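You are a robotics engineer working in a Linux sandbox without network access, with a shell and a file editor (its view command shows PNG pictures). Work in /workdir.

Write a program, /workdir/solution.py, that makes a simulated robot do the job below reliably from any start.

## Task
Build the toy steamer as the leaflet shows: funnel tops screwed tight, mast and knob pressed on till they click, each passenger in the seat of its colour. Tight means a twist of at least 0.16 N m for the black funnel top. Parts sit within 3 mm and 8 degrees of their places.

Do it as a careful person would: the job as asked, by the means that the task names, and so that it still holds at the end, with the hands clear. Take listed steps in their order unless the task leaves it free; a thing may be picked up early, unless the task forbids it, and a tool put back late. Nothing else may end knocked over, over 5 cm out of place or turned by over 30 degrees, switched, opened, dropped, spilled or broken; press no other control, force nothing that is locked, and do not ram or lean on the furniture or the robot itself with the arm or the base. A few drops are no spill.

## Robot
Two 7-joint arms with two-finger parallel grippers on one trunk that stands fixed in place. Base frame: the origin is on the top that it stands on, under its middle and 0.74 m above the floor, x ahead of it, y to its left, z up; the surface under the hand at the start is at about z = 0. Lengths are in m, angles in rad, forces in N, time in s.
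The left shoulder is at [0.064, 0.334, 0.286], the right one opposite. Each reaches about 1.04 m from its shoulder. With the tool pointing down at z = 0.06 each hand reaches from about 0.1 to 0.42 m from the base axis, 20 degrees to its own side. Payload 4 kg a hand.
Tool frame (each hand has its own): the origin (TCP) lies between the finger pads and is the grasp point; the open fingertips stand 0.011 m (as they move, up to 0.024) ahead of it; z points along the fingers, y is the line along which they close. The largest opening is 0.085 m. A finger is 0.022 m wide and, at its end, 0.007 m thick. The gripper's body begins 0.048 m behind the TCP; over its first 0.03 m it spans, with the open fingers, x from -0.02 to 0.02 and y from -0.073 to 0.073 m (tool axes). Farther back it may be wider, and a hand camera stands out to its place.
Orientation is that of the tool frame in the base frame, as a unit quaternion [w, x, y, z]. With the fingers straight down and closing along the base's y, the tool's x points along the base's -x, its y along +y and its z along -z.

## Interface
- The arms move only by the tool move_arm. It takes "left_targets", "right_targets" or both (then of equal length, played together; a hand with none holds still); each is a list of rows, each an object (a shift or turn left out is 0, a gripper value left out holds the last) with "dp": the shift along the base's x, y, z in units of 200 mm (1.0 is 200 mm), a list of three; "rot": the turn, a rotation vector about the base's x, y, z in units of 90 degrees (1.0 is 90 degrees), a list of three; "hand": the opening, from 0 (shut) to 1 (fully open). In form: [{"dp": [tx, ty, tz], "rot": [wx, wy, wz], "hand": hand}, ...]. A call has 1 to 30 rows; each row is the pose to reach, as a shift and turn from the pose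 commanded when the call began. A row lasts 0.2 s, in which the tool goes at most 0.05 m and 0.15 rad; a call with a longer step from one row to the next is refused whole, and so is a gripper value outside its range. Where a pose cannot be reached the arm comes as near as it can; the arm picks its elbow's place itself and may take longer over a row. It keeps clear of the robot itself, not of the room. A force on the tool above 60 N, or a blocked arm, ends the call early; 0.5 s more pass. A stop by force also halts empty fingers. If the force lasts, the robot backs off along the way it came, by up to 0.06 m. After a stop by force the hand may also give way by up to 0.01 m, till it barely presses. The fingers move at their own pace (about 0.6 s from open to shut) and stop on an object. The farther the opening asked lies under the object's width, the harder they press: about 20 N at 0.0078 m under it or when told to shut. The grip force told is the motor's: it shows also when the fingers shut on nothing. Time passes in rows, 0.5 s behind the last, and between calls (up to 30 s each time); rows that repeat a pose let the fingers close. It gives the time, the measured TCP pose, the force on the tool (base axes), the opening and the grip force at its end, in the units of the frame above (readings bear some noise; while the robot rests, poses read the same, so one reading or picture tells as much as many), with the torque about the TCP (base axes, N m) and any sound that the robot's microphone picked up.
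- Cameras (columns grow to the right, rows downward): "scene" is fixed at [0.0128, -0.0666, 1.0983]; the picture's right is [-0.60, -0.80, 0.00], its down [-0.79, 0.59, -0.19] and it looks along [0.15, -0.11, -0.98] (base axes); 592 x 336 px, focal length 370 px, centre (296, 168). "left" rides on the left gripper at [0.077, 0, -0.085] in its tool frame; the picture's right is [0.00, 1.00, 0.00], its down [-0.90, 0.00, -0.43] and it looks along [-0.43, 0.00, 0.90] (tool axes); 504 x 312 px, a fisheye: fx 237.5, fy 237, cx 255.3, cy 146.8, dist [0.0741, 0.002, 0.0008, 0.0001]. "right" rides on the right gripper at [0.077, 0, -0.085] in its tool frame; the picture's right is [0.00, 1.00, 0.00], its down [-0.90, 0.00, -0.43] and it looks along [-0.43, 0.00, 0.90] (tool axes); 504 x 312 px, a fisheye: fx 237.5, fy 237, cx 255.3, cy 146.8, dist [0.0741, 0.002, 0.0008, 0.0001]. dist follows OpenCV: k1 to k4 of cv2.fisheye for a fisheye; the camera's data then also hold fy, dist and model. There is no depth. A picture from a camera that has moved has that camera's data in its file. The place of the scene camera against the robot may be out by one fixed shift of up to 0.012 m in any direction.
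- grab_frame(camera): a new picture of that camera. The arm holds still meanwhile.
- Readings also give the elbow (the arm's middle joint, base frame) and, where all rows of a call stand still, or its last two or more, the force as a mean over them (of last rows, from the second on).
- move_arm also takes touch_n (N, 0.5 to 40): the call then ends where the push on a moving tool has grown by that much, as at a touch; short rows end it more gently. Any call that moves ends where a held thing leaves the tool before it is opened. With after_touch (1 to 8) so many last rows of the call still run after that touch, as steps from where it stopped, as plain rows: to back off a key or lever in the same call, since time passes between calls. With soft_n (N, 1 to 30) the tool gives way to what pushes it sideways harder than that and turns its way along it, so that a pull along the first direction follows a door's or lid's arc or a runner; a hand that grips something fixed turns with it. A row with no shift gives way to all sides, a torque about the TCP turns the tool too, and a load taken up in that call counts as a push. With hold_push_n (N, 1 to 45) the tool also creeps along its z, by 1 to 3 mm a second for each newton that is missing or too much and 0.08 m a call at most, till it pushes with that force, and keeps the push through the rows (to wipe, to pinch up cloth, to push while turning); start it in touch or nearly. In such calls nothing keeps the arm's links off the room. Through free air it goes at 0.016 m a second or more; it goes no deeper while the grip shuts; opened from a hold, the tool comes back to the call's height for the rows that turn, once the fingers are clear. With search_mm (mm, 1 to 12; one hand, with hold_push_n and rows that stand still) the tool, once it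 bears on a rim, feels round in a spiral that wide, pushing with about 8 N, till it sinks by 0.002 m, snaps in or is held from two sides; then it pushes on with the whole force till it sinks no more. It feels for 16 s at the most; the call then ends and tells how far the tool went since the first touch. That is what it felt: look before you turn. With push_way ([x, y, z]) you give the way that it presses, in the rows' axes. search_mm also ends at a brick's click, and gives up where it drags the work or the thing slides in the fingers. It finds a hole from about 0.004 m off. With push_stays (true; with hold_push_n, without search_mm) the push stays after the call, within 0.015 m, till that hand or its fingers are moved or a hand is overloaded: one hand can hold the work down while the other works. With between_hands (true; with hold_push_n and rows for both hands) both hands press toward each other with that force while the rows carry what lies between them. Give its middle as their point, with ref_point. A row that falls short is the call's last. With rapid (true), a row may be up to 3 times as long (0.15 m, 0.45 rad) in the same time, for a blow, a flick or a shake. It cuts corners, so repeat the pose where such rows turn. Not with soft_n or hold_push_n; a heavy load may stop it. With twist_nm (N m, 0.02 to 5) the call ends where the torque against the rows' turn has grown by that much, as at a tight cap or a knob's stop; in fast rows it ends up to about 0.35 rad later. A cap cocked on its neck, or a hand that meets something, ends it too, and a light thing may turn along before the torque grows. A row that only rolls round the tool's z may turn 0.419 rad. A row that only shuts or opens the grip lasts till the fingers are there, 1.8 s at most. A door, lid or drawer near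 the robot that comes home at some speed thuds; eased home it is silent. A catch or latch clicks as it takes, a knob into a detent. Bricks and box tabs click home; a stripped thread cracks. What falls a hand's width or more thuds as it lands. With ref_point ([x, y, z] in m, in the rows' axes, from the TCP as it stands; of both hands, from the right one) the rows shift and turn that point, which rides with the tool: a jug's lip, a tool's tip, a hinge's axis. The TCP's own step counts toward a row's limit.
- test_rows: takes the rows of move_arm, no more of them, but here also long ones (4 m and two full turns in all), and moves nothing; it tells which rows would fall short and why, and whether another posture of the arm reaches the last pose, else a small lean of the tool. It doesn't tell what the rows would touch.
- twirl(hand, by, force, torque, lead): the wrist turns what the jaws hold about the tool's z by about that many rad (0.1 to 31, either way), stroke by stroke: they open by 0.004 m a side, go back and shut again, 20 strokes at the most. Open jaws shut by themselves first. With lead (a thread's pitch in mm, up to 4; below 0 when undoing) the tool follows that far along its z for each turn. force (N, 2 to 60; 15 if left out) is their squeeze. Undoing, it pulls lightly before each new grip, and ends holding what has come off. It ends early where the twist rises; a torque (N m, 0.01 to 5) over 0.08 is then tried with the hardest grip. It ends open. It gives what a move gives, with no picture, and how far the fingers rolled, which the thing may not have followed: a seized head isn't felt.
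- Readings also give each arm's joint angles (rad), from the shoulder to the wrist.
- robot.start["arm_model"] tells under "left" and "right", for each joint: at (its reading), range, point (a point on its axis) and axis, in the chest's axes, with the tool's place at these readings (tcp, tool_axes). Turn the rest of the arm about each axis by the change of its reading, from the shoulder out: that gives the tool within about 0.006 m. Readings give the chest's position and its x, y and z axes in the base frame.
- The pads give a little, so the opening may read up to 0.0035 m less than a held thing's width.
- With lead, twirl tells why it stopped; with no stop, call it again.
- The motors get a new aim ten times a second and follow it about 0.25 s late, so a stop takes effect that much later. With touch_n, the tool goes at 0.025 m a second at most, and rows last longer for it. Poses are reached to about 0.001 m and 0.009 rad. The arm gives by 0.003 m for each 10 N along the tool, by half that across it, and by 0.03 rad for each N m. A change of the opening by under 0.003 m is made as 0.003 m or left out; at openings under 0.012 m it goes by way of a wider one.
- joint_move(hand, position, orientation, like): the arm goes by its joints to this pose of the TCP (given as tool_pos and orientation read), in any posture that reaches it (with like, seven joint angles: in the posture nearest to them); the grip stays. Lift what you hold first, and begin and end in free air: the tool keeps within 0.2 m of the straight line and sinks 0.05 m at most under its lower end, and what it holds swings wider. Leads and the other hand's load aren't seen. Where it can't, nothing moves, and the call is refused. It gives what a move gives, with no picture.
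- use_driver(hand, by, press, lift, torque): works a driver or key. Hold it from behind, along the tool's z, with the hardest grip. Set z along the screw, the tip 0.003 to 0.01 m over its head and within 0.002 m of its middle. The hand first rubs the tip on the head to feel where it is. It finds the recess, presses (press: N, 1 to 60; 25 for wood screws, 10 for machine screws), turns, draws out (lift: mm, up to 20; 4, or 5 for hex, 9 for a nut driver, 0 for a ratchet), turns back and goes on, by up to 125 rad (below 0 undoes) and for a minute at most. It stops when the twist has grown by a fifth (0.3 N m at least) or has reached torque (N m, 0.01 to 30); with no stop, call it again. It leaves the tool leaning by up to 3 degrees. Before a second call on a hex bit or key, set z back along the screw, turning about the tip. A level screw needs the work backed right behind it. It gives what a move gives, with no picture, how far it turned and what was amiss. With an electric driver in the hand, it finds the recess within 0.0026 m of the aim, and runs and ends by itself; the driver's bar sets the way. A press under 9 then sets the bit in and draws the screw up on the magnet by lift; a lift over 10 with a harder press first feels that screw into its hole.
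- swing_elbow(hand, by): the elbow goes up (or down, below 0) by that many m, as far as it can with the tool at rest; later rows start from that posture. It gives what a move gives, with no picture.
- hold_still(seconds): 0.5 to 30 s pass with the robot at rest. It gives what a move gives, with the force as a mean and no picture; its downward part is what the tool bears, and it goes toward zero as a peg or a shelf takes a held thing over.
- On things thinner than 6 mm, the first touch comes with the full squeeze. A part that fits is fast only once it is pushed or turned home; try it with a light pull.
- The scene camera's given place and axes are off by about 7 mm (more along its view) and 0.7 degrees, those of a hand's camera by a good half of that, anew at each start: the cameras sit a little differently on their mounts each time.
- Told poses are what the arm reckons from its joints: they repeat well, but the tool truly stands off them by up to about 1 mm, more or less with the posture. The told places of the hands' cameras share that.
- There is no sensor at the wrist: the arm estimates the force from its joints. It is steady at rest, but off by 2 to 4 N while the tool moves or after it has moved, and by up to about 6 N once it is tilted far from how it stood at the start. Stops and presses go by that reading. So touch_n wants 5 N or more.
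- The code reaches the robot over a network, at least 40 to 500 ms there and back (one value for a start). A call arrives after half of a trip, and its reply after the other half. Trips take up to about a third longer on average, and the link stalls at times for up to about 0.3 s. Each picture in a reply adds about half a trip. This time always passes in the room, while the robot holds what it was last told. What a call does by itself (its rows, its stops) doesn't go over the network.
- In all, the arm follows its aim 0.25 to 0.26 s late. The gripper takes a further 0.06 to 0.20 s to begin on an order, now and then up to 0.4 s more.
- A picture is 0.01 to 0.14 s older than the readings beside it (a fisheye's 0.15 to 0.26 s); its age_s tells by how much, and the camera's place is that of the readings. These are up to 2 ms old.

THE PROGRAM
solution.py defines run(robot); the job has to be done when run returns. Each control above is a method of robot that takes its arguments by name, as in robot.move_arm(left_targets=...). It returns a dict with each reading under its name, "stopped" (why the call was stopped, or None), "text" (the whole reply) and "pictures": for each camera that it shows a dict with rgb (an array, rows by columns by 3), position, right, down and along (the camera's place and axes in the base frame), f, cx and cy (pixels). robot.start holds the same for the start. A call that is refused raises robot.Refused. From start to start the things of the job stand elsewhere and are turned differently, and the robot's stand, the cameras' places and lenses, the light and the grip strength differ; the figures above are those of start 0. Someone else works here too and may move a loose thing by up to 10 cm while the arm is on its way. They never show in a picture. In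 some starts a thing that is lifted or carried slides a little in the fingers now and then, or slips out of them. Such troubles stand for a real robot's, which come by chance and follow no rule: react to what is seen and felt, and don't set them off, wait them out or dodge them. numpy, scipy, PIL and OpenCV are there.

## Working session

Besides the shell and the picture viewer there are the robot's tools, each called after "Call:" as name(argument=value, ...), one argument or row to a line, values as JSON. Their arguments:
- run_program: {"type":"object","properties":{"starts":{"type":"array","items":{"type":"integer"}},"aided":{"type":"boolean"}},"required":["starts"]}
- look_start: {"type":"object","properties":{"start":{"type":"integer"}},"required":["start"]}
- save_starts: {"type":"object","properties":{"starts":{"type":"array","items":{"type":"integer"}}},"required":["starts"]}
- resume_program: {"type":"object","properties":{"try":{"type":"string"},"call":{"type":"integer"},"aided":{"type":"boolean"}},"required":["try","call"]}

Start 0 reads:
t: 0.0
left_tool_pos: [0.4519, -0.0833, 0.3624]
left_orientation: [0.0, 0.0, 1.0, 0.0]
left_ft_force: [0.0, 0.0, 0.0]
left_wrist_torque: [0.0, 0.0, 0.0]
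left_grip_width: 0.0853
left_gripper_force: 0.0
left_joint angles: [0.829, 0.665, 0.052, 0.728, -0.033, 1.749, 2.349]
left_elbow: [0.24, 0.1421, 0.6172]
right_tool_pos: [0.4492, -0.6036, 0.284]
right_orientation: [0.0, 0.0, 1.0, 0.0]
right_ft_force: [0.0, 0.0, 0.0]
right_wrist_torque: [0.0, 0.0, 0.0]
right_grip_width: 0.0853
right_gripper_force: 0.1
right_joint angles: [-0.37, 0.426, 0.379, 1.41, -0.159, 1.335, -2.386]
right_elbow: [0.2222, -0.3988, 0.6679]
chest position: [0.0001, -0.0001, 0.2857]
chest axes: [[1.0, -0.0002, 0.0], [0.0002, 1.0, 0.0], [0.0, 0.0, 1.0]]
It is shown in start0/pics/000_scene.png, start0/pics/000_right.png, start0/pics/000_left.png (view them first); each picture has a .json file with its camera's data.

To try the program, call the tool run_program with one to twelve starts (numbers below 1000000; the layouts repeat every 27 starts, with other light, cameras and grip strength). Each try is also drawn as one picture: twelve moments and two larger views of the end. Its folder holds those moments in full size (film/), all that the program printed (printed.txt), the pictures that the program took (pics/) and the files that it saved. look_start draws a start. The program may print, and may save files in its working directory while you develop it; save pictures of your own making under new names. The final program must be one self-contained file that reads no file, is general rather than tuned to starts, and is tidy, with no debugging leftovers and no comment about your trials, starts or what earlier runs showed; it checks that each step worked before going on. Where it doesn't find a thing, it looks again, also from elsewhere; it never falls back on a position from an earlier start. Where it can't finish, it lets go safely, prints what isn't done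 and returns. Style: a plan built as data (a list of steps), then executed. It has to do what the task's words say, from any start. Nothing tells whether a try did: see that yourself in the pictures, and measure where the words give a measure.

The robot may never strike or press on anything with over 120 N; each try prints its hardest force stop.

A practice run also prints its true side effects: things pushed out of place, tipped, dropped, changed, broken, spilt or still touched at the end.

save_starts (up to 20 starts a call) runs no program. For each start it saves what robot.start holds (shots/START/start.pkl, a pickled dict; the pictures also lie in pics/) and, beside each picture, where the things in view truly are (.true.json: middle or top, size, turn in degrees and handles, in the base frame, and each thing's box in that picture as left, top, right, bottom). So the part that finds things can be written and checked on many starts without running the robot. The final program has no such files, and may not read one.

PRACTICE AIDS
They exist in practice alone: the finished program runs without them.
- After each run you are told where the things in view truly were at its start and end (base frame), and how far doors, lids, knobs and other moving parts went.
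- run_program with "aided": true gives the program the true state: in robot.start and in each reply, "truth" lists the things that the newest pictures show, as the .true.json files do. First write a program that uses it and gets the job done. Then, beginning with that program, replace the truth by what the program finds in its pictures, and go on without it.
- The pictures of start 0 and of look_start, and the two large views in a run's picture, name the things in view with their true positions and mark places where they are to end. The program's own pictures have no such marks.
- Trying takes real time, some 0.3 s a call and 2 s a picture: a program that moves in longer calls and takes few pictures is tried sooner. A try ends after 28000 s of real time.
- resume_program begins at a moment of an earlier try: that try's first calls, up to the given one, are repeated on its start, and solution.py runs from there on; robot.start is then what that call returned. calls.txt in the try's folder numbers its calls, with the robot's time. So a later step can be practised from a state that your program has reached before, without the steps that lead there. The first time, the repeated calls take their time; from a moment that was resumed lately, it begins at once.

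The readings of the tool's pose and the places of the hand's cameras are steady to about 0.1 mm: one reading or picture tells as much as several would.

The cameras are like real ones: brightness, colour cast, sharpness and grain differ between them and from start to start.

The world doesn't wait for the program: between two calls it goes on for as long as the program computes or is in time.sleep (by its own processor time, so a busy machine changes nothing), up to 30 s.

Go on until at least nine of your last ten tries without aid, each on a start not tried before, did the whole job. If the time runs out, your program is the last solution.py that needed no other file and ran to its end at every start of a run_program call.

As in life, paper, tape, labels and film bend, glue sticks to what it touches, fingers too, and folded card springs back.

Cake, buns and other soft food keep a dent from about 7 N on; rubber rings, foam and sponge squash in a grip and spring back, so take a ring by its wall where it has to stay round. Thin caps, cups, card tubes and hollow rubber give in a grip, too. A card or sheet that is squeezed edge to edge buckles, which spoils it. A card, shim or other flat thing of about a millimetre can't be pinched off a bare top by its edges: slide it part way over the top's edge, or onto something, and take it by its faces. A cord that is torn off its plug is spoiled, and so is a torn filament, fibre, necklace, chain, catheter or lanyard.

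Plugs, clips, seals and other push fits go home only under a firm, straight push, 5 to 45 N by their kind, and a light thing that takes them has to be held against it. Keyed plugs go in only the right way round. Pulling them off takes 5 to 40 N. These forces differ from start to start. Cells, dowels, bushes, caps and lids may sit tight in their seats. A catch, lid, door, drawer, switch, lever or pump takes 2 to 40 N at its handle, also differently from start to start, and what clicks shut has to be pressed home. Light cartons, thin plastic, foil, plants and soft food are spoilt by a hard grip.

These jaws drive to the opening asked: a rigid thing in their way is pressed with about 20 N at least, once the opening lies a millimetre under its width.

```bash
cd /workdir; ls -laR . | head -50; for f in start0/pics/*.json; do echo $f; cat $f; echo; done; nproc; free -g; python3 -c "import cv2, scipy, numpy; print(cv2.__version__, scipy.__version__, numpy.__version__)"; python3 --version
```

```text
.:
total 16
drwxr-xr-x  4 agent agent 4096 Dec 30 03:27 .
drwxr-xr-x 22 root  root  4096 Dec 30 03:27 ..
drwxr-xr-x  2 agent agent 4096 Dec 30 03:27 pics
drwxr-xr-x  3 agent agent 4096 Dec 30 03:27 start0

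./pics:
total 8
drwxr-xr-x 2 agent agent 4096 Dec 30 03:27 .
drwxr-xr-x 4 agent agent 4096 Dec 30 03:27 ..

./start0:
total 12
drwxr-xr-x 3 agent agent 4096 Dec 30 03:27 .
drwxr-xr-x 4 agent agent 4096 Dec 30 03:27 ..
drwxr-xr-x 2 agent agent 4096 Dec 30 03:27 pics

./start0/pics:
total 872
drwxr-xr-x 2 agent agent   4096 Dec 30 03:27 .
drwxr-xr-x 3 agent agent   4096 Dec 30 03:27 ..
-rw-r--r-- 1 agent agent    271 Jan  1  1970 000_left.json
-rw-r--r-- 1 agent agent 269974 Jan  1  1970 000_left.png
-rw-r--r-- 1 agent agent    267 Jan  1  1970 000_right.json
-rw-r--r-- 1 agent agent 245484 Jan  1  1970 000_right.png
-rw-r--r-- 1 agent agent    200 Jan  1  1970 000_scene.json
-rw-r--r-- 1 agent agent 355745 Jan  1  1970 000_scene.png
start0/pics/000_left.json
{"position": [0.3755, -0.0836, 0.4477], "right": [0.0015, 1.0, -0.0016], "down": [0.9031, -0.0006, 0.4295], "along": [0.4295, -0.002, -0.9031], "f": 237.5, "cx": 255.3, "cy": 146.8, "fy": 237.0, "dist": [0.0741, 0.002, 0.0008, 0.0001], "model": "fisheye", "age_s": 0.224}
start0/pics/000_right.json
{"position": [0.3728, -0.6037, 0.3686], "right": [0.0009, 1.0, -0.0008], "down": [0.9028, -0.0005, 0.43], "along": [0.43, -0.001, -0.9028], "f": 237.5, "cx": 255.3, "cy": 146.8, "fy": 237.0, "dist": [0.0741, 0.002, 0.0008, 0.0001], "model": "fisheye", "age_s": 0.258}
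start0/pics/000_scene.json
{"position": [0.0128, -0.0666, 1.0983], "right": [-0.5978, -0.8016, 0.0], "down": [-0.7877, 0.5875, -0.1854], "along": [0.1486, -0.1109, -0.9827], "f": 369.8, "cx": 296.0, "cy": 168.0, "age_s": 0.046}
2
               total        used        free      shared  buff/cache   available
Mem:               3           0           3           0           0           3
Swap:              0           0           0
4.12.0 1.16.1 2.3.5
Python 3.13.15
```

View /workdir/start0/pics/000_scene.png

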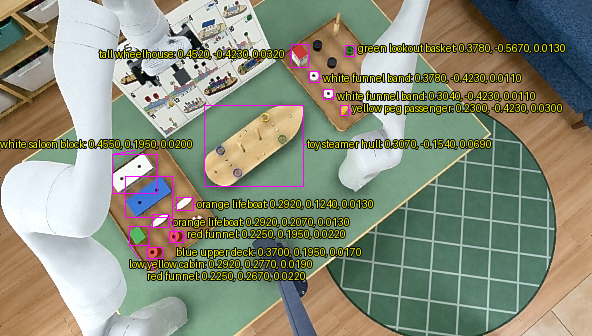

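View /workdir/start0/pics/000_right.png

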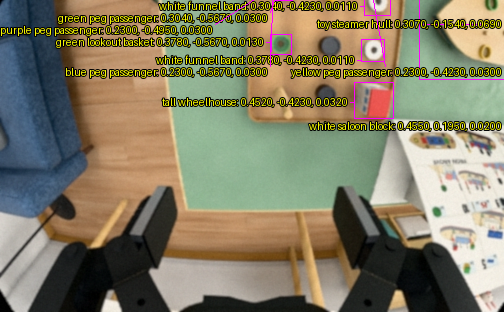

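View /workdir/start0/pics/000_left.png

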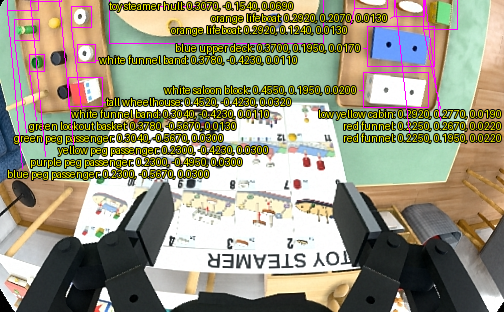

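Call:
save_starts(
  starts=[0,1,2,3,4,5,6,7,8,9,10,11,12,13,14,15,16,17,18,19],
)

```text
shots/0: start.pkl, pics/000_scene.true.json, pics/000_right.true.json, pics/000_left.true.json
shots/1: start.pkl, pics/000_scene.true.json, pics/000_right.true.json, pics/000_left.true.json
shots/2: start.pkl, pics/000_scene.true.json, pics/000_right.true.json, pics/000_left.true.json
shots/3: start.pkl, pics/000_scene.true.json, pics/000_right.true.json, pics/000_left.true.json
shots/4: start.pkl, pics/000_scene.true.json, pics/000_right.true.json, pics/000_left.true.json
shots/5: start.pkl, pics/000_scene.true.json, pics/000_right.true.json, pics/000_left.true.json
shots/6: start.pkl, pics/000_scene.true.json, pics/000_right.true.json, pics/000_left.true.json
shots/7: start.pkl, pics/000_scene.true.json, pics/000_right.true.json, pics/000_left.true.json
shots/8: start.pkl, pics/000_scene.true.json, pics/000_right.true.json, pics/000_left.true.json
shots/9: start.pkl, pics/000_scene.true.json, pics/000_right.true.json, pics/000_left.true.json
shots/10: start.pkl, pics/000_scene.true.json, pics/000_right.true.json, pics/000_left.true.json
shots/11: start.pkl, pics/000_scene.true.json, pics/000_right.true.json, pics/000_left.true.json
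shots/12: start.pkl, pics/000_scene.true.json, pics/000_right.true.json, pics/000_left.true.json
shots/13: start.pkl, pics/000_scene.true.json, pics/000_right.true.json, pics/000_left.true.json
shots/14: start.pkl, pics/000_scene.true.json, pics/000_right.true.json, pics/000_left.true.json
shots/15: start.pkl, pics/000_scene.true.json, pics/000_right.true.json, pics/000_left.true.json
shots/16: start.pkl, pics/000_scene.true.json, pics/000_right.true.json, pics/000_left.true.json
shots/17: start.pkl, pics/000_scene.true.json, pics/000_right.true.json, pics/000_left.true.json
shots/18: start.pkl, pics/000_scene.true.json, pics/000_right.true.json, pics/000_left.true.json
shots/19: start.pkl, pics/000_scene.true.json, pics/000_right.true.json, pics/000_left.true.json
```

Call:
look_start(
  start=1,
)

```text
t: 0.0
left_tool_pos: [0.4527, -0.0804, 0.3088]
left_orientation: [0.0, -0.001, 1.0, 0.0]
left_ft_force: [0.0, 0.0, 0.0]
left_wrist_torque: [0.0, 0.0, 0.0]
left_grip_width: 0.0852
left_gripper_force: 0.1
left_joint angles: [0.881, 0.646, 0.169, 0.939, -0.101, 1.564, 2.396]
left_elbow: [0.226, 0.1371, 0.621]
right_tool_pos: [0.4225, -0.4635, 0.2994]
right_orientation: [0.0, -0.002, 1.0, -0.001]
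right_ft_force: [0.0, 0.0, 0.0]
right_wrist_torque: [0.0, 0.0, 0.0]
right_grip_width: 0.0852
right_gripper_force: 0.2
right_joint angles: [0.44, 0.284, 1.04, 1.681, -0.251, 1.319, -2.492]
right_elbow: [0.1751, -0.285, 0.688]
chest position: [-0.0, -0.0001, 0.286]
chest axes: [[1.0, 0.0, 0.0], [0.0, 1.0, 0.0], [0.0, 0.0, 1.0]]
pictures: runs/002_start1/pics/000_scene.png, runs/002_start1/pics/000_right.png, runs/002_start1/pics/000_left.png
```

```bash
cd /workdir; ls -R shots/0 runs; cat shots/0/pics/000_scene.true.json; echo; cat shots/0/pics/000_left.true.json; echo; python3 -c "
import pickle
s=pickle.load(open('shots/0/start.pkl','rb'))
for k,v in s.items():
    if k!='pictures': print(k, v)
for k,v in s['pictures'].items(): print(k, {a:(b if a!='rgb' else b.shape) for a,b in v.items()})
"
```

```text
runs:
002_start1

runs/002_start1:
pics

runs/002_start1/pics:
000_left.json
000_left.png
000_right.json
000_right.png
000_scene.json
000_scene.png

shots/0:
pics
start.pkl

shots/0/pics:
000_left.json
000_left.png
000_left.true.json
000_right.json
000_right.png
000_right.true.json
000_scene.json
000_scene.png
000_scene.true.json
{"time_s": 0.0, "things": [{"name": "toy steamer hull", "centre": [0.307, -0.154, 0.069], "size": [0.35, 0.115, 0.138], "yaw": -89.0, "tilt": 0, "foot_top_z": [0.0, 0.138], "box": [204, 105, 303, 186]}, {"name": "orange lifeboat", "centre": [0.292, 0.207, 0.013], "size": [0.054, 0.019, 0.015], "yaw": -90.0, "tilt": 0, "foot_top_z": [0.005, 0.02], "box": [152, 214, 169, 227]}, {"name": "orange lifeboat", "centre": [0.292, 0.124, 0.013], "size": [0.054, 0.019, 0.015], "yaw": -90.0, "tilt": 0, "foot_top_z": [0.005, 0.02], "box": [176, 197, 193, 210]}, {"name": "white saloon block", "centre": [0.455, 0.195, 0.02], "size": [0.12, 0.054, 0.03], "yaw":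 -90.0, "tilt": 0, "foot_top_z": [0.005, 0.035], "box": [112, 154, 157, 193]}, {"name": "blue upper deck", "centre": [0.37, 0.195, 0.017], "size": [0.124, 0.058, 0.008], "yaw": -90.0, "tilt": 0, "foot_top_z": [0.013, 0.021], "box": [125, 176, 172, 217]}, {"name": "tall wheelhouse", "centre": [0.452, -0.423, 0.032], "size": [0.034, 0.042, 0.054], "yaw": -90.0, "tilt": 0, "foot_top_z": [0.005, 0.059], "box": [291, 44, 308, 67]}, {"name": "low yellow cabin", "centre": [0.292, 0.277, 0.019], "size": [0.034, 0.042, 0.028], "yaw": -90.0, "tilt": 0, "foot_top_z": [0.005, 0.033], "box": [129, 226, 149, 245]}, {"name": "red funnel", "centre": [0.225, 0.267, 0.022], "size": [0.03, 0.03, 0.034], "yaw": -90.0, "tilt": 0, "foot_top_z": [0.005, 0.039], "box": [147, 247, 162, 258]}, {"name": "white funnel band", "centre": [0.378, -0.423, 0.011], "size": [0.03, 0.03, 0.012], "yaw": -90.0, "tilt": 0, "foot_top_z": [0.005, 0.017], "box": [309, 71, 319, 82]}, {"name": "red funnel", "centre": [0.225, 0.195, 0.022], "size": [0.03, 0.03, 0.034], "yaw": -90.0, "tilt": 0, "foot_top_z": [0.005, 0.039], "box": [169, 231, 183, 242]}, {"name": "white funnel band", "centre": [0.304, -0.423, 0.011], "size": [0.03, 0.03, 0.012], "yaw": -90.0, "tilt": 0, "foot_top_z": [0.005, 0.017], "box": [323, 89, 333, 99]}, {"name": "green lookout basket", "centre": [0.378, -0.567, 0.013], "size": [0.028, 0.027, 0.016], "yaw": -90.0, "tilt": 0, "foot_top_z": [0.005, 0.021], "box": [345, 45, 354, 56]}, {"name": "green peg passenger", "centre": [0.304, -0.567, 0.03], "size": [0.018, 0.018, 0.049], "yaw": -90.0, "tilt": 0, "foot_top_z": [0.005, 0.054]}, {"name": "yellow peg passenger", "centre": [0.23, -0.423, 0.03], "size": [0.018, 0.018, 0.049], "yaw": -90.0, "tilt": 0, "foot_top_z": [0.005, 0.054], "box": [340, 105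, 348, 115]}, {"name": "purple peg passenger", "centre": [0.23, -0.495, 0.03], "size": [0.018, 0.018, 0.049], "yaw": -90.0, "tilt": 0, "foot_top_z": [0.005, 0.054]}, {"name": "blue peg passenger", "centre": [0.23, -0.567, 0.03], "size": [0.018, 0.018, 0.049], "yaw": -90.0, "tilt": 0, "foot_top_z": [0.005, 0.054]}]}
{"time_s": 0.0, "things": [{"name": "toy steamer hull", "centre": [0.307, -0.154, 0.069], "size": [0.35, 0.115, 0.138], "yaw": -89.0, "tilt": 0, "foot_top_z": [0.0, 0.138], "box": [109, -37, 323, 43]}, {"name": "orange lifeboat", "centre": [0.292, 0.207, 0.013], "size": [0.054, 0.019, 0.015], "yaw": -90.0, "tilt": 0, "foot_top_z": [0.005, 0.02], "box": [394, -2, 424, 16]}, {"name": "orange lifeboat", "centre": [0.292, 0.124, 0.013], "size": [0.054, 0.019, 0.015], "yaw": -90.0, "tilt": 0, "foot_top_z": [0.005, 0.02], "box": [354, -8, 387, 8]}, {"name": "white saloon block", "centre": [0.455, 0.195, 0.02], "size": [0.12, 0.054, 0.03], "yaw": -90.0, "tilt": 0, "foot_top_z": [0.005, 0.035], "box": [363, 72, 428, 107]}, {"name": "blue upper deck", "centre": [0.37, 0.195, 0.017], "size": [0.124, 0.058, 0.008], "yaw": -90.0, "tilt": 0, "foot_top_z": [0.013, 0.021], "box": [367, 26, 434, 66]}, {"name": "tall wheelhouse", "centre": [0.452, -0.423, 0.032], "size": [0.034, 0.042, 0.054], "yaw": -90.0, "tilt": 0, "foot_top_z": [0.005, 0.059], "box": [68, 77, 102, 106]}, {"name": "low yellow cabin", "centre": [0.292, 0.277, 0.019], "size": [0.034, 0.042, 0.028], "yaw": -90.0, "tilt": 0, "foot_top_z": [0.005, 0.033], "box": [423, -4, 457, 29]}, {"name": "red funnel", "centre": [0.225, 0.267, 0.022], "size": [0.03, 0.03, 0.034], "yaw": -90.0, "tilt": 0, "foot_top_z": [0.005, 0.039], "box": [424, -37, 456, -6]}, {"name": "white funnel band", "centre": [0.378, -0.423, 0.011],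 "size": [0.03, 0.03, 0.012], "yaw": -90.0, "tilt": 0, "foot_top_z": [0.005, 0.017], "box": [77, 44, 95, 62]}, {"name": "red funnel", "centre": [0.225, 0.195, 0.022], "size": [0.03, 0.03, 0.034], "yaw": -90.0, "tilt": 0, "foot_top_z": [0.005, 0.039], "box": [393, -45, 425, -15]}, {"name": "white funnel band", "centre": [0.304, -0.423, 0.011], "size": [0.03, 0.03, 0.012], "yaw": -90.0, "tilt": 0, "foot_top_z": [0.005, 0.017], "box": [71, 6, 91, 27]}, {"name": "green lookout basket", "centre": [0.378, -0.567, 0.013], "size": [0.028, 0.027, 0.016], "yaw": -90.0, "tilt": 0, "foot_top_z": [0.005, 0.021], "box": [29, 54, 44, 71]}, {"name": "green peg passenger", "centre": [0.304, -0.567, 0.03], "size": [0.018, 0.018, 0.049], "yaw": -90.0, "tilt": 0, "foot_top_z": [0.005, 0.054], "box": [14, 19, 39, 40]}, {"name": "yellow peg passenger", "centre": [0.23, -0.423, 0.03], "size": [0.018, 0.018, 0.049], "yaw": -90.0, "tilt": 0, "foot_top_z": [0.005, 0.054], "box": [58, -35, 89, -9]}, {"name": "purple peg passenger", "centre": [0.23, -0.495, 0.03], "size": [0.018, 0.018, 0.049], "yaw": -90.0, "tilt": 0, "foot_top_z": [0.005, 0.054], "box": [30, -27, 61, 1]}, {"name": "blue peg passenger", "centre": [0.23, -0.567, 0.03], "size": [0.018, 0.018, 0.049], "yaw": -90.0, "tilt": 0, "foot_top_z": [0.005, 0.054], "box": [7, -18, 38, 10]}]}
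stopped None
text t: 0.0
left_tool_pos: [0.4519, -0.0833, 0.3624]
left_orientation: [0.0, 0.0, 1.0, 0.0]
left_ft_force: [0.0, 0.0, 0.0]
left_wrist_torque: [0.0, 0.0, 0.0]
left_grip_width: 0.0853
left_gripper_force: 0.0
left_joint angles: [0.829, 0.665, 0.052, 0.728, -0.033, 1.749, 2.349]
left_elbow: [0.24, 0.1421, 0.6172]
right_tool_pos: [0.4492, -0.6036, 0.284]
right_orientation: [0.0, 0.0, 1.0, 0.0]
right_ft_force: [0.0, 0.0, 0.0]
right_wrist_torque: [0.0, 0.0, 0.0]
right_grip_width: 0.0853
right_gripper_force: 0.1
right_joint angles: [-0.37, 0.426, 0.379, 1.41, -0.159, 1.335, -2.386]
right_elbow: [0.2222, -0.3988, 0.6679]
chest position: [0.0001, -0.0001, 0.2857]
chest axes: [[1.0, -0.0002, 0.0], [0.0002, 1.0, 0.0], [0.0, 0.0, 1.0]]
t 0.0
left_tool_pos [0.4519, -0.0833, 0.3624]
left_orientation [0.0, 0.0, 1.0, 0.0]
left_ft_force [0.0, 0.0, 0.0]
left_wrist_torque [0.0, 0.0, 0.0]
left_grip_width 0.0853
left_gripper_force 0.0
left_joint angles [0.829, 0.665, 0.052, 0.728, -0.033, 1.749, 2.349]
left_elbow [0.24, 0.1421, 0.6172]
right_tool_pos [0.4492, -0.6036, 0.284]
right_orientation [0.0, 0.0, 1.0, 0.0]
right_ft_force [0.0, 0.0, 0.0]
right_wrist_torque [0.0, 0.0, 0.0]
right_grip_width 0.0853
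right_gripper_force 0.1
right_joint angles [-0.37, 0.426, 0.379, 1.41, -0.159, 1.335, -2.386]
right_elbow [0.2222, -0.3988, 0.6679]
chest position [0.0001, -0.0001, 0.2857]
chest axes [[1.0, -0.0002, 0.0], [0.0002, 1.0, 0.0], [0.0, 0.0, 1.0]]
arm_model {'left': {'at': [0.82833, 0.66549, 0.05219, 0.7285, -0.03334, 1.7483, 2.34904], 'range': [[-3.05433, 3.05433], [-2.19911, 2.19911], [-3.05433, 3.05433], [0.03491, 2.53073], [-3.05433, 3.05433], [-2.04204, 2.04204], [-3.05433, 3.05433]], 'point': [[0.06, 0.33, -0.1283], [0.064, 0.3336, 0.0], [0.1565, 0.2422, 0.1655], [0.2398, 0.142, 0.3308], [0.3792, -0.0086, 0.3674], [0.4523, -0.0831, 0.3861], [0.4521, -0.0833, 0.2186]], 'axis': [[0.0, 0.0, -1.0], [0.7368, 0.6761, 0.0], [0.4174, -0.4549, 0.7866], [0.7081, 0.7054, 0.0322], [0.6907, -0.7013, 0.1765], [0.7126, 0.7016, -0.0006], [-0.0005, -0.0004, -1.0]], 'slides': [False, False, False, False, False, False, False], 'tcp': [0.452, -0.0833, 0.0766], 'tool_axes': [[-1.0, 0.0006, 0.0005], [0.0006, 1.0, -0.0004], [-0.0005, -0.0004, -1.0]]}, 'right': {'at': [-0.36931, 0.42638, 0.37943, 1.40953, -0.15848, 1.3357, -2.38656], 'range': [[-3.05433, 3.05433], [-2.19911, 2.19911], [-3.05433, 3.05433], [0.03491, 2.53073], [-3.05433, 3.05433], [-2.04204, 2.04204], [-3.05433, 3.05433]], 'point': [[0.06, -0.33, -0.1283], [0.0581, -0.335, 0.0], [0.1369, -0.3724, 0.1916], [0.2222, -0.399, 0.3821], [0.374, -0.5331, 0.3326], [0.4492, -0.6036, 0.3079], [0.4493, -0.6034, 0.1405]], 'axis': [[0.0, 0.0, 1.0], [0.3609, 0.9326, 0.0], [-0.3857, 0.1493, -0.9105], [0.6498, 0.7445, -0.1532], [-0.7084, 0.6662, 0.233], [0.6851, 0.7285, 0.0003], [-0.0002, -0.0002, 1.0]], 'slides': [False, False, False, False, False, False, False], 'tcp': [0.4493, -0.6034, -0.0016], 'tool_axes': [[-1.0, -0.0003, -0.0002], [-0.0003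, 1.0, 0.0002], [0.0002, 0.0002, -1.0]]}}
scene {'position': array([ 0.0128, -0.0666,  1.0983]), 'right': array([-0.5978, -0.8016,  0.    ]), 'down': array([-0.7877,  0.5875, -0.1854]), 'along': array([ 0.1486, -0.1109, -0.9827]), 'f': 369.8, 'cx': 296.0, 'cy': 168.0, 'age_s': 0.046, 'rgb': (336, 592, 3)}
right {'position': array([ 0.3728, -0.6037,  0.3686]), 'right': array([ 9.e-04,  1.e+00, -8.e-04]), 'down': array([ 9.028e-01, -5.000e-04,  4.300e-01]), 'along': array([ 0.43  , -0.001 , -0.9028]), 'f': 237.5, 'cx': 255.3, 'cy': 146.8, 'fy': 237.0, 'dist': array([0.0741, 0.002 , 0.0008, 0.0001]), 'model': 'fisheye', 'age_s': 0.258, 'rgb': (312, 504, 3)}
left {'position': array([ 0.3755, -0.0836,  0.4477]), 'right': array([ 0.0015,  1.    , -0.0016]), 'down': array([ 9.031e-01, -6.000e-04,  4.295e-01]), 'along': array([ 0.4295, -0.002 , -0.9031]), 'f': 237.5, 'cx': 255.3, 'cy': 146.8, 'fy': 237.0, 'dist': array([0.0741, 0.002 , 0.0008, 0.0001]), 'model': 'fisheye', 'age_s': 0.224, 'rgb': (312, 504, 3)}
```

View /workdir/runs/002_start1/pics/000_scene.png

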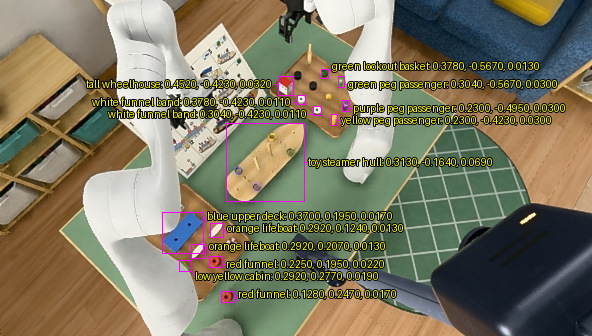

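Call:
save_starts(
  starts=[20,21,22,23,24,25,26,27,28,29],
)

```text
shots/20: start.pkl, pics/000_scene.true.json, pics/000_right.true.json, pics/000_left.true.json
shots/21: start.pkl, pics/000_scene.true.json, pics/000_right.true.json, pics/000_left.true.json
shots/22: start.pkl, pics/000_scene.true.json, pics/000_right.true.json, pics/000_left.true.json
shots/23: start.pkl, pics/000_scene.true.json, pics/000_right.true.json, pics/000_left.true.json
shots/24: start.pkl, pics/000_scene.true.json, pics/000_right.true.json, pics/000_left.true.json
shots/25: start.pkl, pics/000_scene.true.json, pics/000_right.true.json, pics/000_left.true.json
shots/26: start.pkl, pics/000_scene.true.json, pics/000_right.true.json, pics/000_left.true.json
shots/27: start.pkl, pics/000_scene.true.json, pics/000_right.true.json, pics/000_left.true.json
shots/28: start.pkl, pics/000_scene.true.json, pics/000_right.true.json, pics/000_left.true.json
shots/29: start.pkl, pics/000_scene.true.json, pics/000_right.true.json, pics/000_left.true.json
```

```bash
cd /workdir; cat > tab.py <<'E'
import json,glob,pickle,sys
for s in range(30):
    T={}
    for c in ['scene','left','right']:
        for t in json.load(open(f'shots/{s}/pics/000_{c}.true.json'))['things']:
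            T[(t['name'],tuple(t['centre']))]=t
    st=pickle.load(open(f'shots/{s}/start.pkl','rb'))
    print('== start',s, st['left_tool_pos'], st['right_tool_pos'], st['pictures']['scene']['position'], st['pictures']['left']['f'],st['pictures']['right']['f'])
    for k in sorted(T):
        t=T[k]
        ex={a:b for a,b in t.items() if a not in('name','centre','size','yaw','tilt','box','foot_top_z')}
        print('   ',t['name'],t['centre'],t['size'],t['yaw'],t['tilt'],ex or '')
E
python3 tab.py > tab.txt; head -130 tab.txt
```

```text
== start 0 [0.4519, -0.0833, 0.3624] [0.4492, -0.6036, 0.284] [ 0.0128 -0.0666  1.0983] 237.5 237.5
    blue peg passenger [0.23, -0.567, 0.03] [0.018, 0.018, 0.049] -90.0 0 
    blue upper deck [0.37, 0.195, 0.017] [0.124, 0.058, 0.008] -90.0 0 
    green lookout basket [0.378, -0.567, 0.013] [0.028, 0.027, 0.016] -90.0 0 
    green peg passenger [0.304, -0.567, 0.03] [0.018, 0.018, 0.049] -90.0 0 
    low yellow cabin [0.292, 0.277, 0.019] [0.034, 0.042, 0.028] -90.0 0 
    orange lifeboat [0.292, 0.124, 0.013] [0.054, 0.019, 0.015] -90.0 0 
    orange lifeboat [0.292, 0.207, 0.013] [0.054, 0.019, 0.015] -90.0 0 
    purple peg passenger [0.23, -0.495, 0.03] [0.018, 0.018, 0.049] -90.0 0 
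    red funnel [0.225, 0.195, 0.022] [0.03, 0.03, 0.034] -90.0 0 
    red funnel [0.225, 0.267, 0.022] [0.03, 0.03, 0.034] -90.0 0 
    tall wheelhouse [0.452, -0.423, 0.032] [0.034, 0.042, 0.054] -90.0 0 
    toy steamer hull [0.307, -0.154, 0.069] [0.35, 0.115, 0.138] -89.0 0 
    white funnel band [0.304, -0.423, 0.011] [0.03, 0.03, 0.012] -90.0 0 
    white funnel band [0.378, -0.423, 0.011] [0.03, 0.03, 0.012] -90.0 0 
    white saloon block [0.455, 0.195, 0.02] [0.12, 0.054, 0.03] -90.0 0 
    yellow peg passenger [0.23, -0.423, 0.03] [0.018, 0.018, 0.049] -90.0 0 
== start 1 [0.4527, -0.0804, 0.3088] [0.4225, -0.4635, 0.2994] [-0.0102  0.0692  1.0594] 237.5 237.5
    blue peg passenger [0.23, -0.567, 0.03] [0.018, 0.018, 0.049] -90.0 0 
    blue upper deck [0.37, 0.195, 0.017] [0.124, 0.058, 0.008] -90.0 0 
    green lookout basket [0.378, -0.567, 0.013] [0.028, 0.027, 0.016] -90.0 0 
    green peg passenger [0.304, -0.567, 0.03] [0.018, 0.018, 0.049] -90.0 0 
    low yellow cabin [0.292, 0.277, 0.019] [0.034, 0.042, 0.028] -90.0 0 
    orange lifeboat [0.292, 0.124, 0.013] [0.054, 0.019, 0.015] -90.0 0 
    orange lifeboat [0.292, 0.207, 0.013] [0.054, 0.019, 0.015] -90.0 0 
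    purple peg passenger [0.23, -0.495, 0.03] [0.018, 0.018, 0.049] -90.0 0 
    red funnel [0.128, 0.247, 0.017] [0.03, 0.03, 0.034] -127.0 0 
    red funnel [0.225, 0.195, 0.022] [0.03, 0.03, 0.034] -90.0 0 
    tall wheelhouse [0.452, -0.423, 0.032] [0.034, 0.042, 0.054] -90.0 0 
    toy steamer hull [0.313, -0.164, 0.069] [0.35, 0.115, 0.138] -93.0 0 
    white funnel band [0.304, -0.423, 0.011] [0.03, 0.03, 0.012] -90.0 0 
    white funnel band [0.378, -0.423, 0.011] [0.03, 0.03, 0.012] -90.0 0 
    white saloon block [0.455, 0.195, 0.02] [0.12, 0.054, 0.03] -90.0 0 
    yellow peg passenger [0.23, -0.423, 0.03] [0.018, 0.018, 0.049] -90.0 0 
== start 2 [0.543, -0.0149, 0.2965] [0.4113, -0.4733, 0.3625] [-4.0000e-04 -3.5400e-02  1.0653e+00] 237.5 237.5
    blue peg passenger [0.23, -0.567, 0.03] [0.018, 0.018, 0.049] -90.0 0 
    blue upper deck [0.37, 0.195, 0.017] [0.124, 0.058, 0.008] -90.0 0 
    green lookout basket [0.378, -0.567, 0.013] [0.028, 0.027, 0.016] -90.0 0 
    green peg passenger [0.304, -0.567, 0.03] [0.018, 0.018, 0.049] -90.0 0 
    low yellow cabin [0.292, 0.277, 0.019] [0.034, 0.042, 0.028] -90.0 0 
    orange lifeboat [0.292, 0.124, 0.013] [0.054, 0.019, 0.015] -90.0 0 
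    orange lifeboat [0.292, 0.207, 0.013] [0.054, 0.019, 0.015] -90.0 0 
    purple peg passenger [0.23, -0.495, 0.03] [0.018, 0.018, 0.049] -90.0 0 
    red funnel [0.125, 0.235, 0.017] [0.03, 0.03, 0.034] 137.0 0 
    red funnel [0.225, 0.195, 0.022] [0.03, 0.03, 0.034] -90.0 0 
    tall wheelhouse [0.452, -0.423, 0.032] [0.034, 0.042, 0.054] -90.0 0 
    toy steamer hull [0.3, -0.15, 0.069] [0.35, 0.115, 0.138] -90.0 0 
    white funnel band [0.304, -0.423, 0.011] [0.03, 0.03, 0.012] -90.0 0 
    white funnel band [0.378, -0.423, 0.011] [0.03, 0.03, 0.012] -90.0 0 
    white saloon block [0.455, 0.195, 0.02] [0.12, 0.054, 0.03] -90.0 0 
    yellow peg passenger [0.23, -0.423, 0.03] [0.018, 0.018, 0.049] -90.0 0 
== start 3 [0.4595, -0.0129, 0.3628] [0.4369, -0.6128, 0.2902] [ 0.0547 -0.0483  1.0885] 237.5 237.5
    blue peg passenger [0.23, -0.617, 0.03] [0.018, 0.018, 0.049] -90.0 0 
    blue upper deck [0.37, 0.145, 0.017] [0.124, 0.058, 0.008] -90.0 0 
    green lookout basket [0.378, -0.617, 0.013] [0.028, 0.027, 0.016] -90.0 0 
    green peg passenger [0.304, -0.617, 0.03] [0.018, 0.018, 0.049] -90.0 0 
    low yellow cabin [0.292, 0.227, 0.019] [0.034, 0.042, 0.028] -90.0 0 
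    orange lifeboat [0.292, 0.074, 0.013] [0.054, 0.019, 0.015] -90.0 0 
    orange lifeboat [0.292, 0.157, 0.013] [0.054, 0.019, 0.015] -90.0 0 
    purple peg passenger [0.23, -0.545, 0.03] [0.018, 0.018, 0.049] -90.0 0 
    red funnel [0.099, 0.221, 0.017] [0.03, 0.03, 0.034] -153.0 0 
    red funnel [0.225, 0.145, 0.022] [0.03, 0.03, 0.034] -90.0 0 
    tall wheelhouse [0.452, -0.473, 0.032] [0.034, 0.042, 0.054] -90.0 0 
    toy steamer hull [0.3, -0.2, 0.069] [0.35, 0.115, 0.138] -90.0 0 
    white funnel band [0.304, -0.473, 0.011] [0.03, 0.03, 0.012] -90.0 0 
    white funnel band [0.378, -0.473, 0.011] [0.03, 0.03, 0.012] -90.0 0 
    white saloon block [0.455, 0.145, 0.02] [0.12, 0.054, 0.03] -90.0 0 
    yellow peg passenger [0.23, -0.473, 0.03] [0.018, 0.018, 0.049] -90.0 0 
== start 4 [0.5431, -0.0005, 0.2902] [0.4498, -0.6118, 0.2766] [ 0.0055 -0.0243  1.0747] 237.5 237.5
    blue peg passenger [0.23, -0.567, 0.03] [0.018, 0.018, 0.049] -90.0 0 
    blue upper deck [0.37, 0.195, 0.017] [0.124, 0.058, 0.008] -90.0 0 
    green lookout basket [0.378, -0.567, 0.013] [0.028, 0.027, 0.016] -90.0 0 
    green peg passenger [0.304, -0.567, 0.03] [0.018, 0.018, 0.049] -90.0 0 
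    low yellow cabin [0.292, 0.277, 0.019] [0.034, 0.042, 0.028] -90.0 0 
    orange lifeboat [0.292, 0.124, 0.013] [0.054, 0.019, 0.015] -90.0 0 
    orange lifeboat [0.292, 0.207, 0.013] [0.054, 0.019, 0.015] -90.0 0 
    purple peg passenger [0.23, -0.495, 0.03] [0.018, 0.018, 0.049] -90.0 0 
    red funnel [0.124, 0.227, 0.017] [0.03, 0.03, 0.034] -44.0 0 
    red funnel [0.225, 0.195, 0.022] [0.03, 0.03, 0.034] -90.0 0 
    tall wheelhouse [0.452, -0.423, 0.032] [0.034, 0.042, 0.054] -90.0 0 
    toy steamer hull [0.314, -0.165, 0.069] [0.35, 0.115, 0.138] -93.0 0 
    white funnel band [0.304, -0.423, 0.011] [0.03, 0.03, 0.012] -90.0 0 
    white funnel band [0.378, -0.423, 0.011] [0.03, 0.03, 0.012] -90.0 0 
    white saloon block [0.455, 0.195, 0.02] [0.12, 0.054, 0.03] -90.0 0 
    yellow peg passenger [0.23, -0.423, 0.03] [0.018, 0.018, 0.049] -90.0 0 
== start 5 [0.4587, -0.0315, 0.3632] [0.3856, -0.4944, 0.3486] [-0.0674  0.0317  1.0744] 237.5 237.5
    blue peg passenger [0.23, -0.517, 0.03] [0.018, 0.018, 0.049] -90.0 0 
    blue upper deck [0.37, 0.245, 0.017] [0.124, 0.058, 0.008] -90.0 0 
    green lookout basket [0.378, -0.517, 0.013] [0.028, 0.027, 0.016] -90.0 0 
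    green peg passenger [0.304, -0.517, 0.03] [0.018, 0.018, 0.049] -90.0 0 
    low yellow cabin [0.292, 0.327, 0.019] [0.034, 0.042, 0.028] -90.0 0 
    orange lifeboat [0.292, 0.174, 0.013] [0.054, 0.019, 0.015] -90.0 0 
    orange lifeboat [0.292, 0.257, 0.013] [0.054, 0.019, 0.015] -90.0 0 
    purple peg passenger [0.23, -0.445, 0.03] [0.018, 0.018, 0.049] -90.0 0 
    red funnel [0.153, 0.358, 0.017] [0.03, 0.03, 0.034] 180.0 0 
    red funnel [0.225, 0.245, 0.022] [0.03, 0.03, 0.034] -90.0 0 
    tall wheelhouse [0.452, -0.373, 0.032] [0.034, 0.042, 0.054] -90.0 0 
    toy steamer hull [0.3, -0.1, 0.069] [0.35, 0.115, 0.138] -90.0 0 
    white funnel band [0.304, -0.373, 0.011] [0.03, 0.03, 0.012] -90.0 0 
    white funnel band [0.378, -0.373, 0.011] [0.03, 0.03, 0.012] -90.0 0 
    white saloon block [0.455, 0.245, 0.02] [0.12, 0.054, 0.03] -90.0 0 
    yellow peg passenger [0.23, -0.373, 0.03] [0.018, 0.018, 0.049] -90.0 0 
== start 6 [0.4571, -0.0484, 0.3626] [0.4357, -0.6038, 0.2838] [ 0.0556 -0.0603  1.1013] 237.5 237.5
    blue peg passenger [0.23, -0.567, 0.03] [0.018, 0.018, 0.049] -90.0 0 
    blue upper deck [0.37, 0.195, 0.017] [0.124, 0.058, 0.008] -90.0 0 
    green lookout basket [0.378, -0.567, 0.013] [0.028, 0.027, 0.016] -90.0 0 
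    green peg passenger [0.304, -0.567, 0.03] [0.018, 0.018, 0.049] -90.0 0 
    low yellow cabin [0.292, 0.277, 0.019] [0.034, 0.042, 0.028] -90.0 0 
    orange lifeboat [0.292, 0.124, 0.013] [0.054, 0.019, 0.015] -90.0 0 
    orange lifeboat [0.292, 0.207, 0.013] [0.054, 0.019, 0.015] -90.0 0 
    purple peg passenger [0.23, -0.495, 0.03] [0.018, 0.018, 0.049] -90.0 0 
    red funnel [0.099, 0.238, 0.017] [0.03, 0.03, 0.034] -56.0 0 
    red funnel [0.225, 0.195, 0.022] [0.03, 0.03, 0.034] -90.0 0 
    tall wheelhouse [0.452, -0.423, 0.032] [0.034, 0.042, 0.054] -90.0 0 
    toy steamer hull [0.3, -0.15, 0.069] [0.35, 0.115, 0.138] -90.0 0 
    white funnel band [0.304, -0.423, 0.011] [0.03, 0.03, 0.012] -90.0 0 
    white funnel band [0.378, -0.423, 0.011] [0.03, 0.03, 0.012] -90.0 0 
    white saloon block [0.455, 0.195, 0.02] [0.12, 0.054, 0.03] -90.0 0 
    yellow peg passenger [0.23, -0.423, 0.03] [0.018, 0.018, 0.049] -90.0 0 
== start 7 [0.46, -0.0033, 0.3622] [0.4608, -0.5102, 0.3347] [-0.3365 -0.7075  1.1599] 237.5 237.5
    blue peg passenger [0.23, -0.517, 0.03] [0.018, 0.018, 0.049] -90.0 0 
    blue upper deck [0.37, 0.245, 0.017] [0.124, 0.058, 0.008] -90.0 0 
    green lookout basket [0.378, -0.517, 0.013] [0.028, 0.027, 0.016] -90.0 0 
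    green peg passenger [0.304, -0.517, 0.03] [0.018, 0.018, 0.049] -90.0 0 
    low yellow cabin [0.292, 0.327, 0.019] [0.034, 0.042, 0.028] -90.0 0 
    orange lifeboat [0.292, 0.174, 0.013] [0.054, 0.019, 0.015] -90.0 0 
    orange lifeboat [0.292, 0.257, 0.013] [0.054, 0.019, 0.015] -90.0 0 
    purple peg passenger [0.23, -0.445, 0.03] [0.018, 0.018, 0.049] -90.0 0 
    red funnel [0.211, 0.346, 0.022] [0.03, 0.03, 0.034] 78.0 0 
    red funnel [0.225, 0.245, 0.022] [0.03, 0.03, 0.034] -90.0 0 
```

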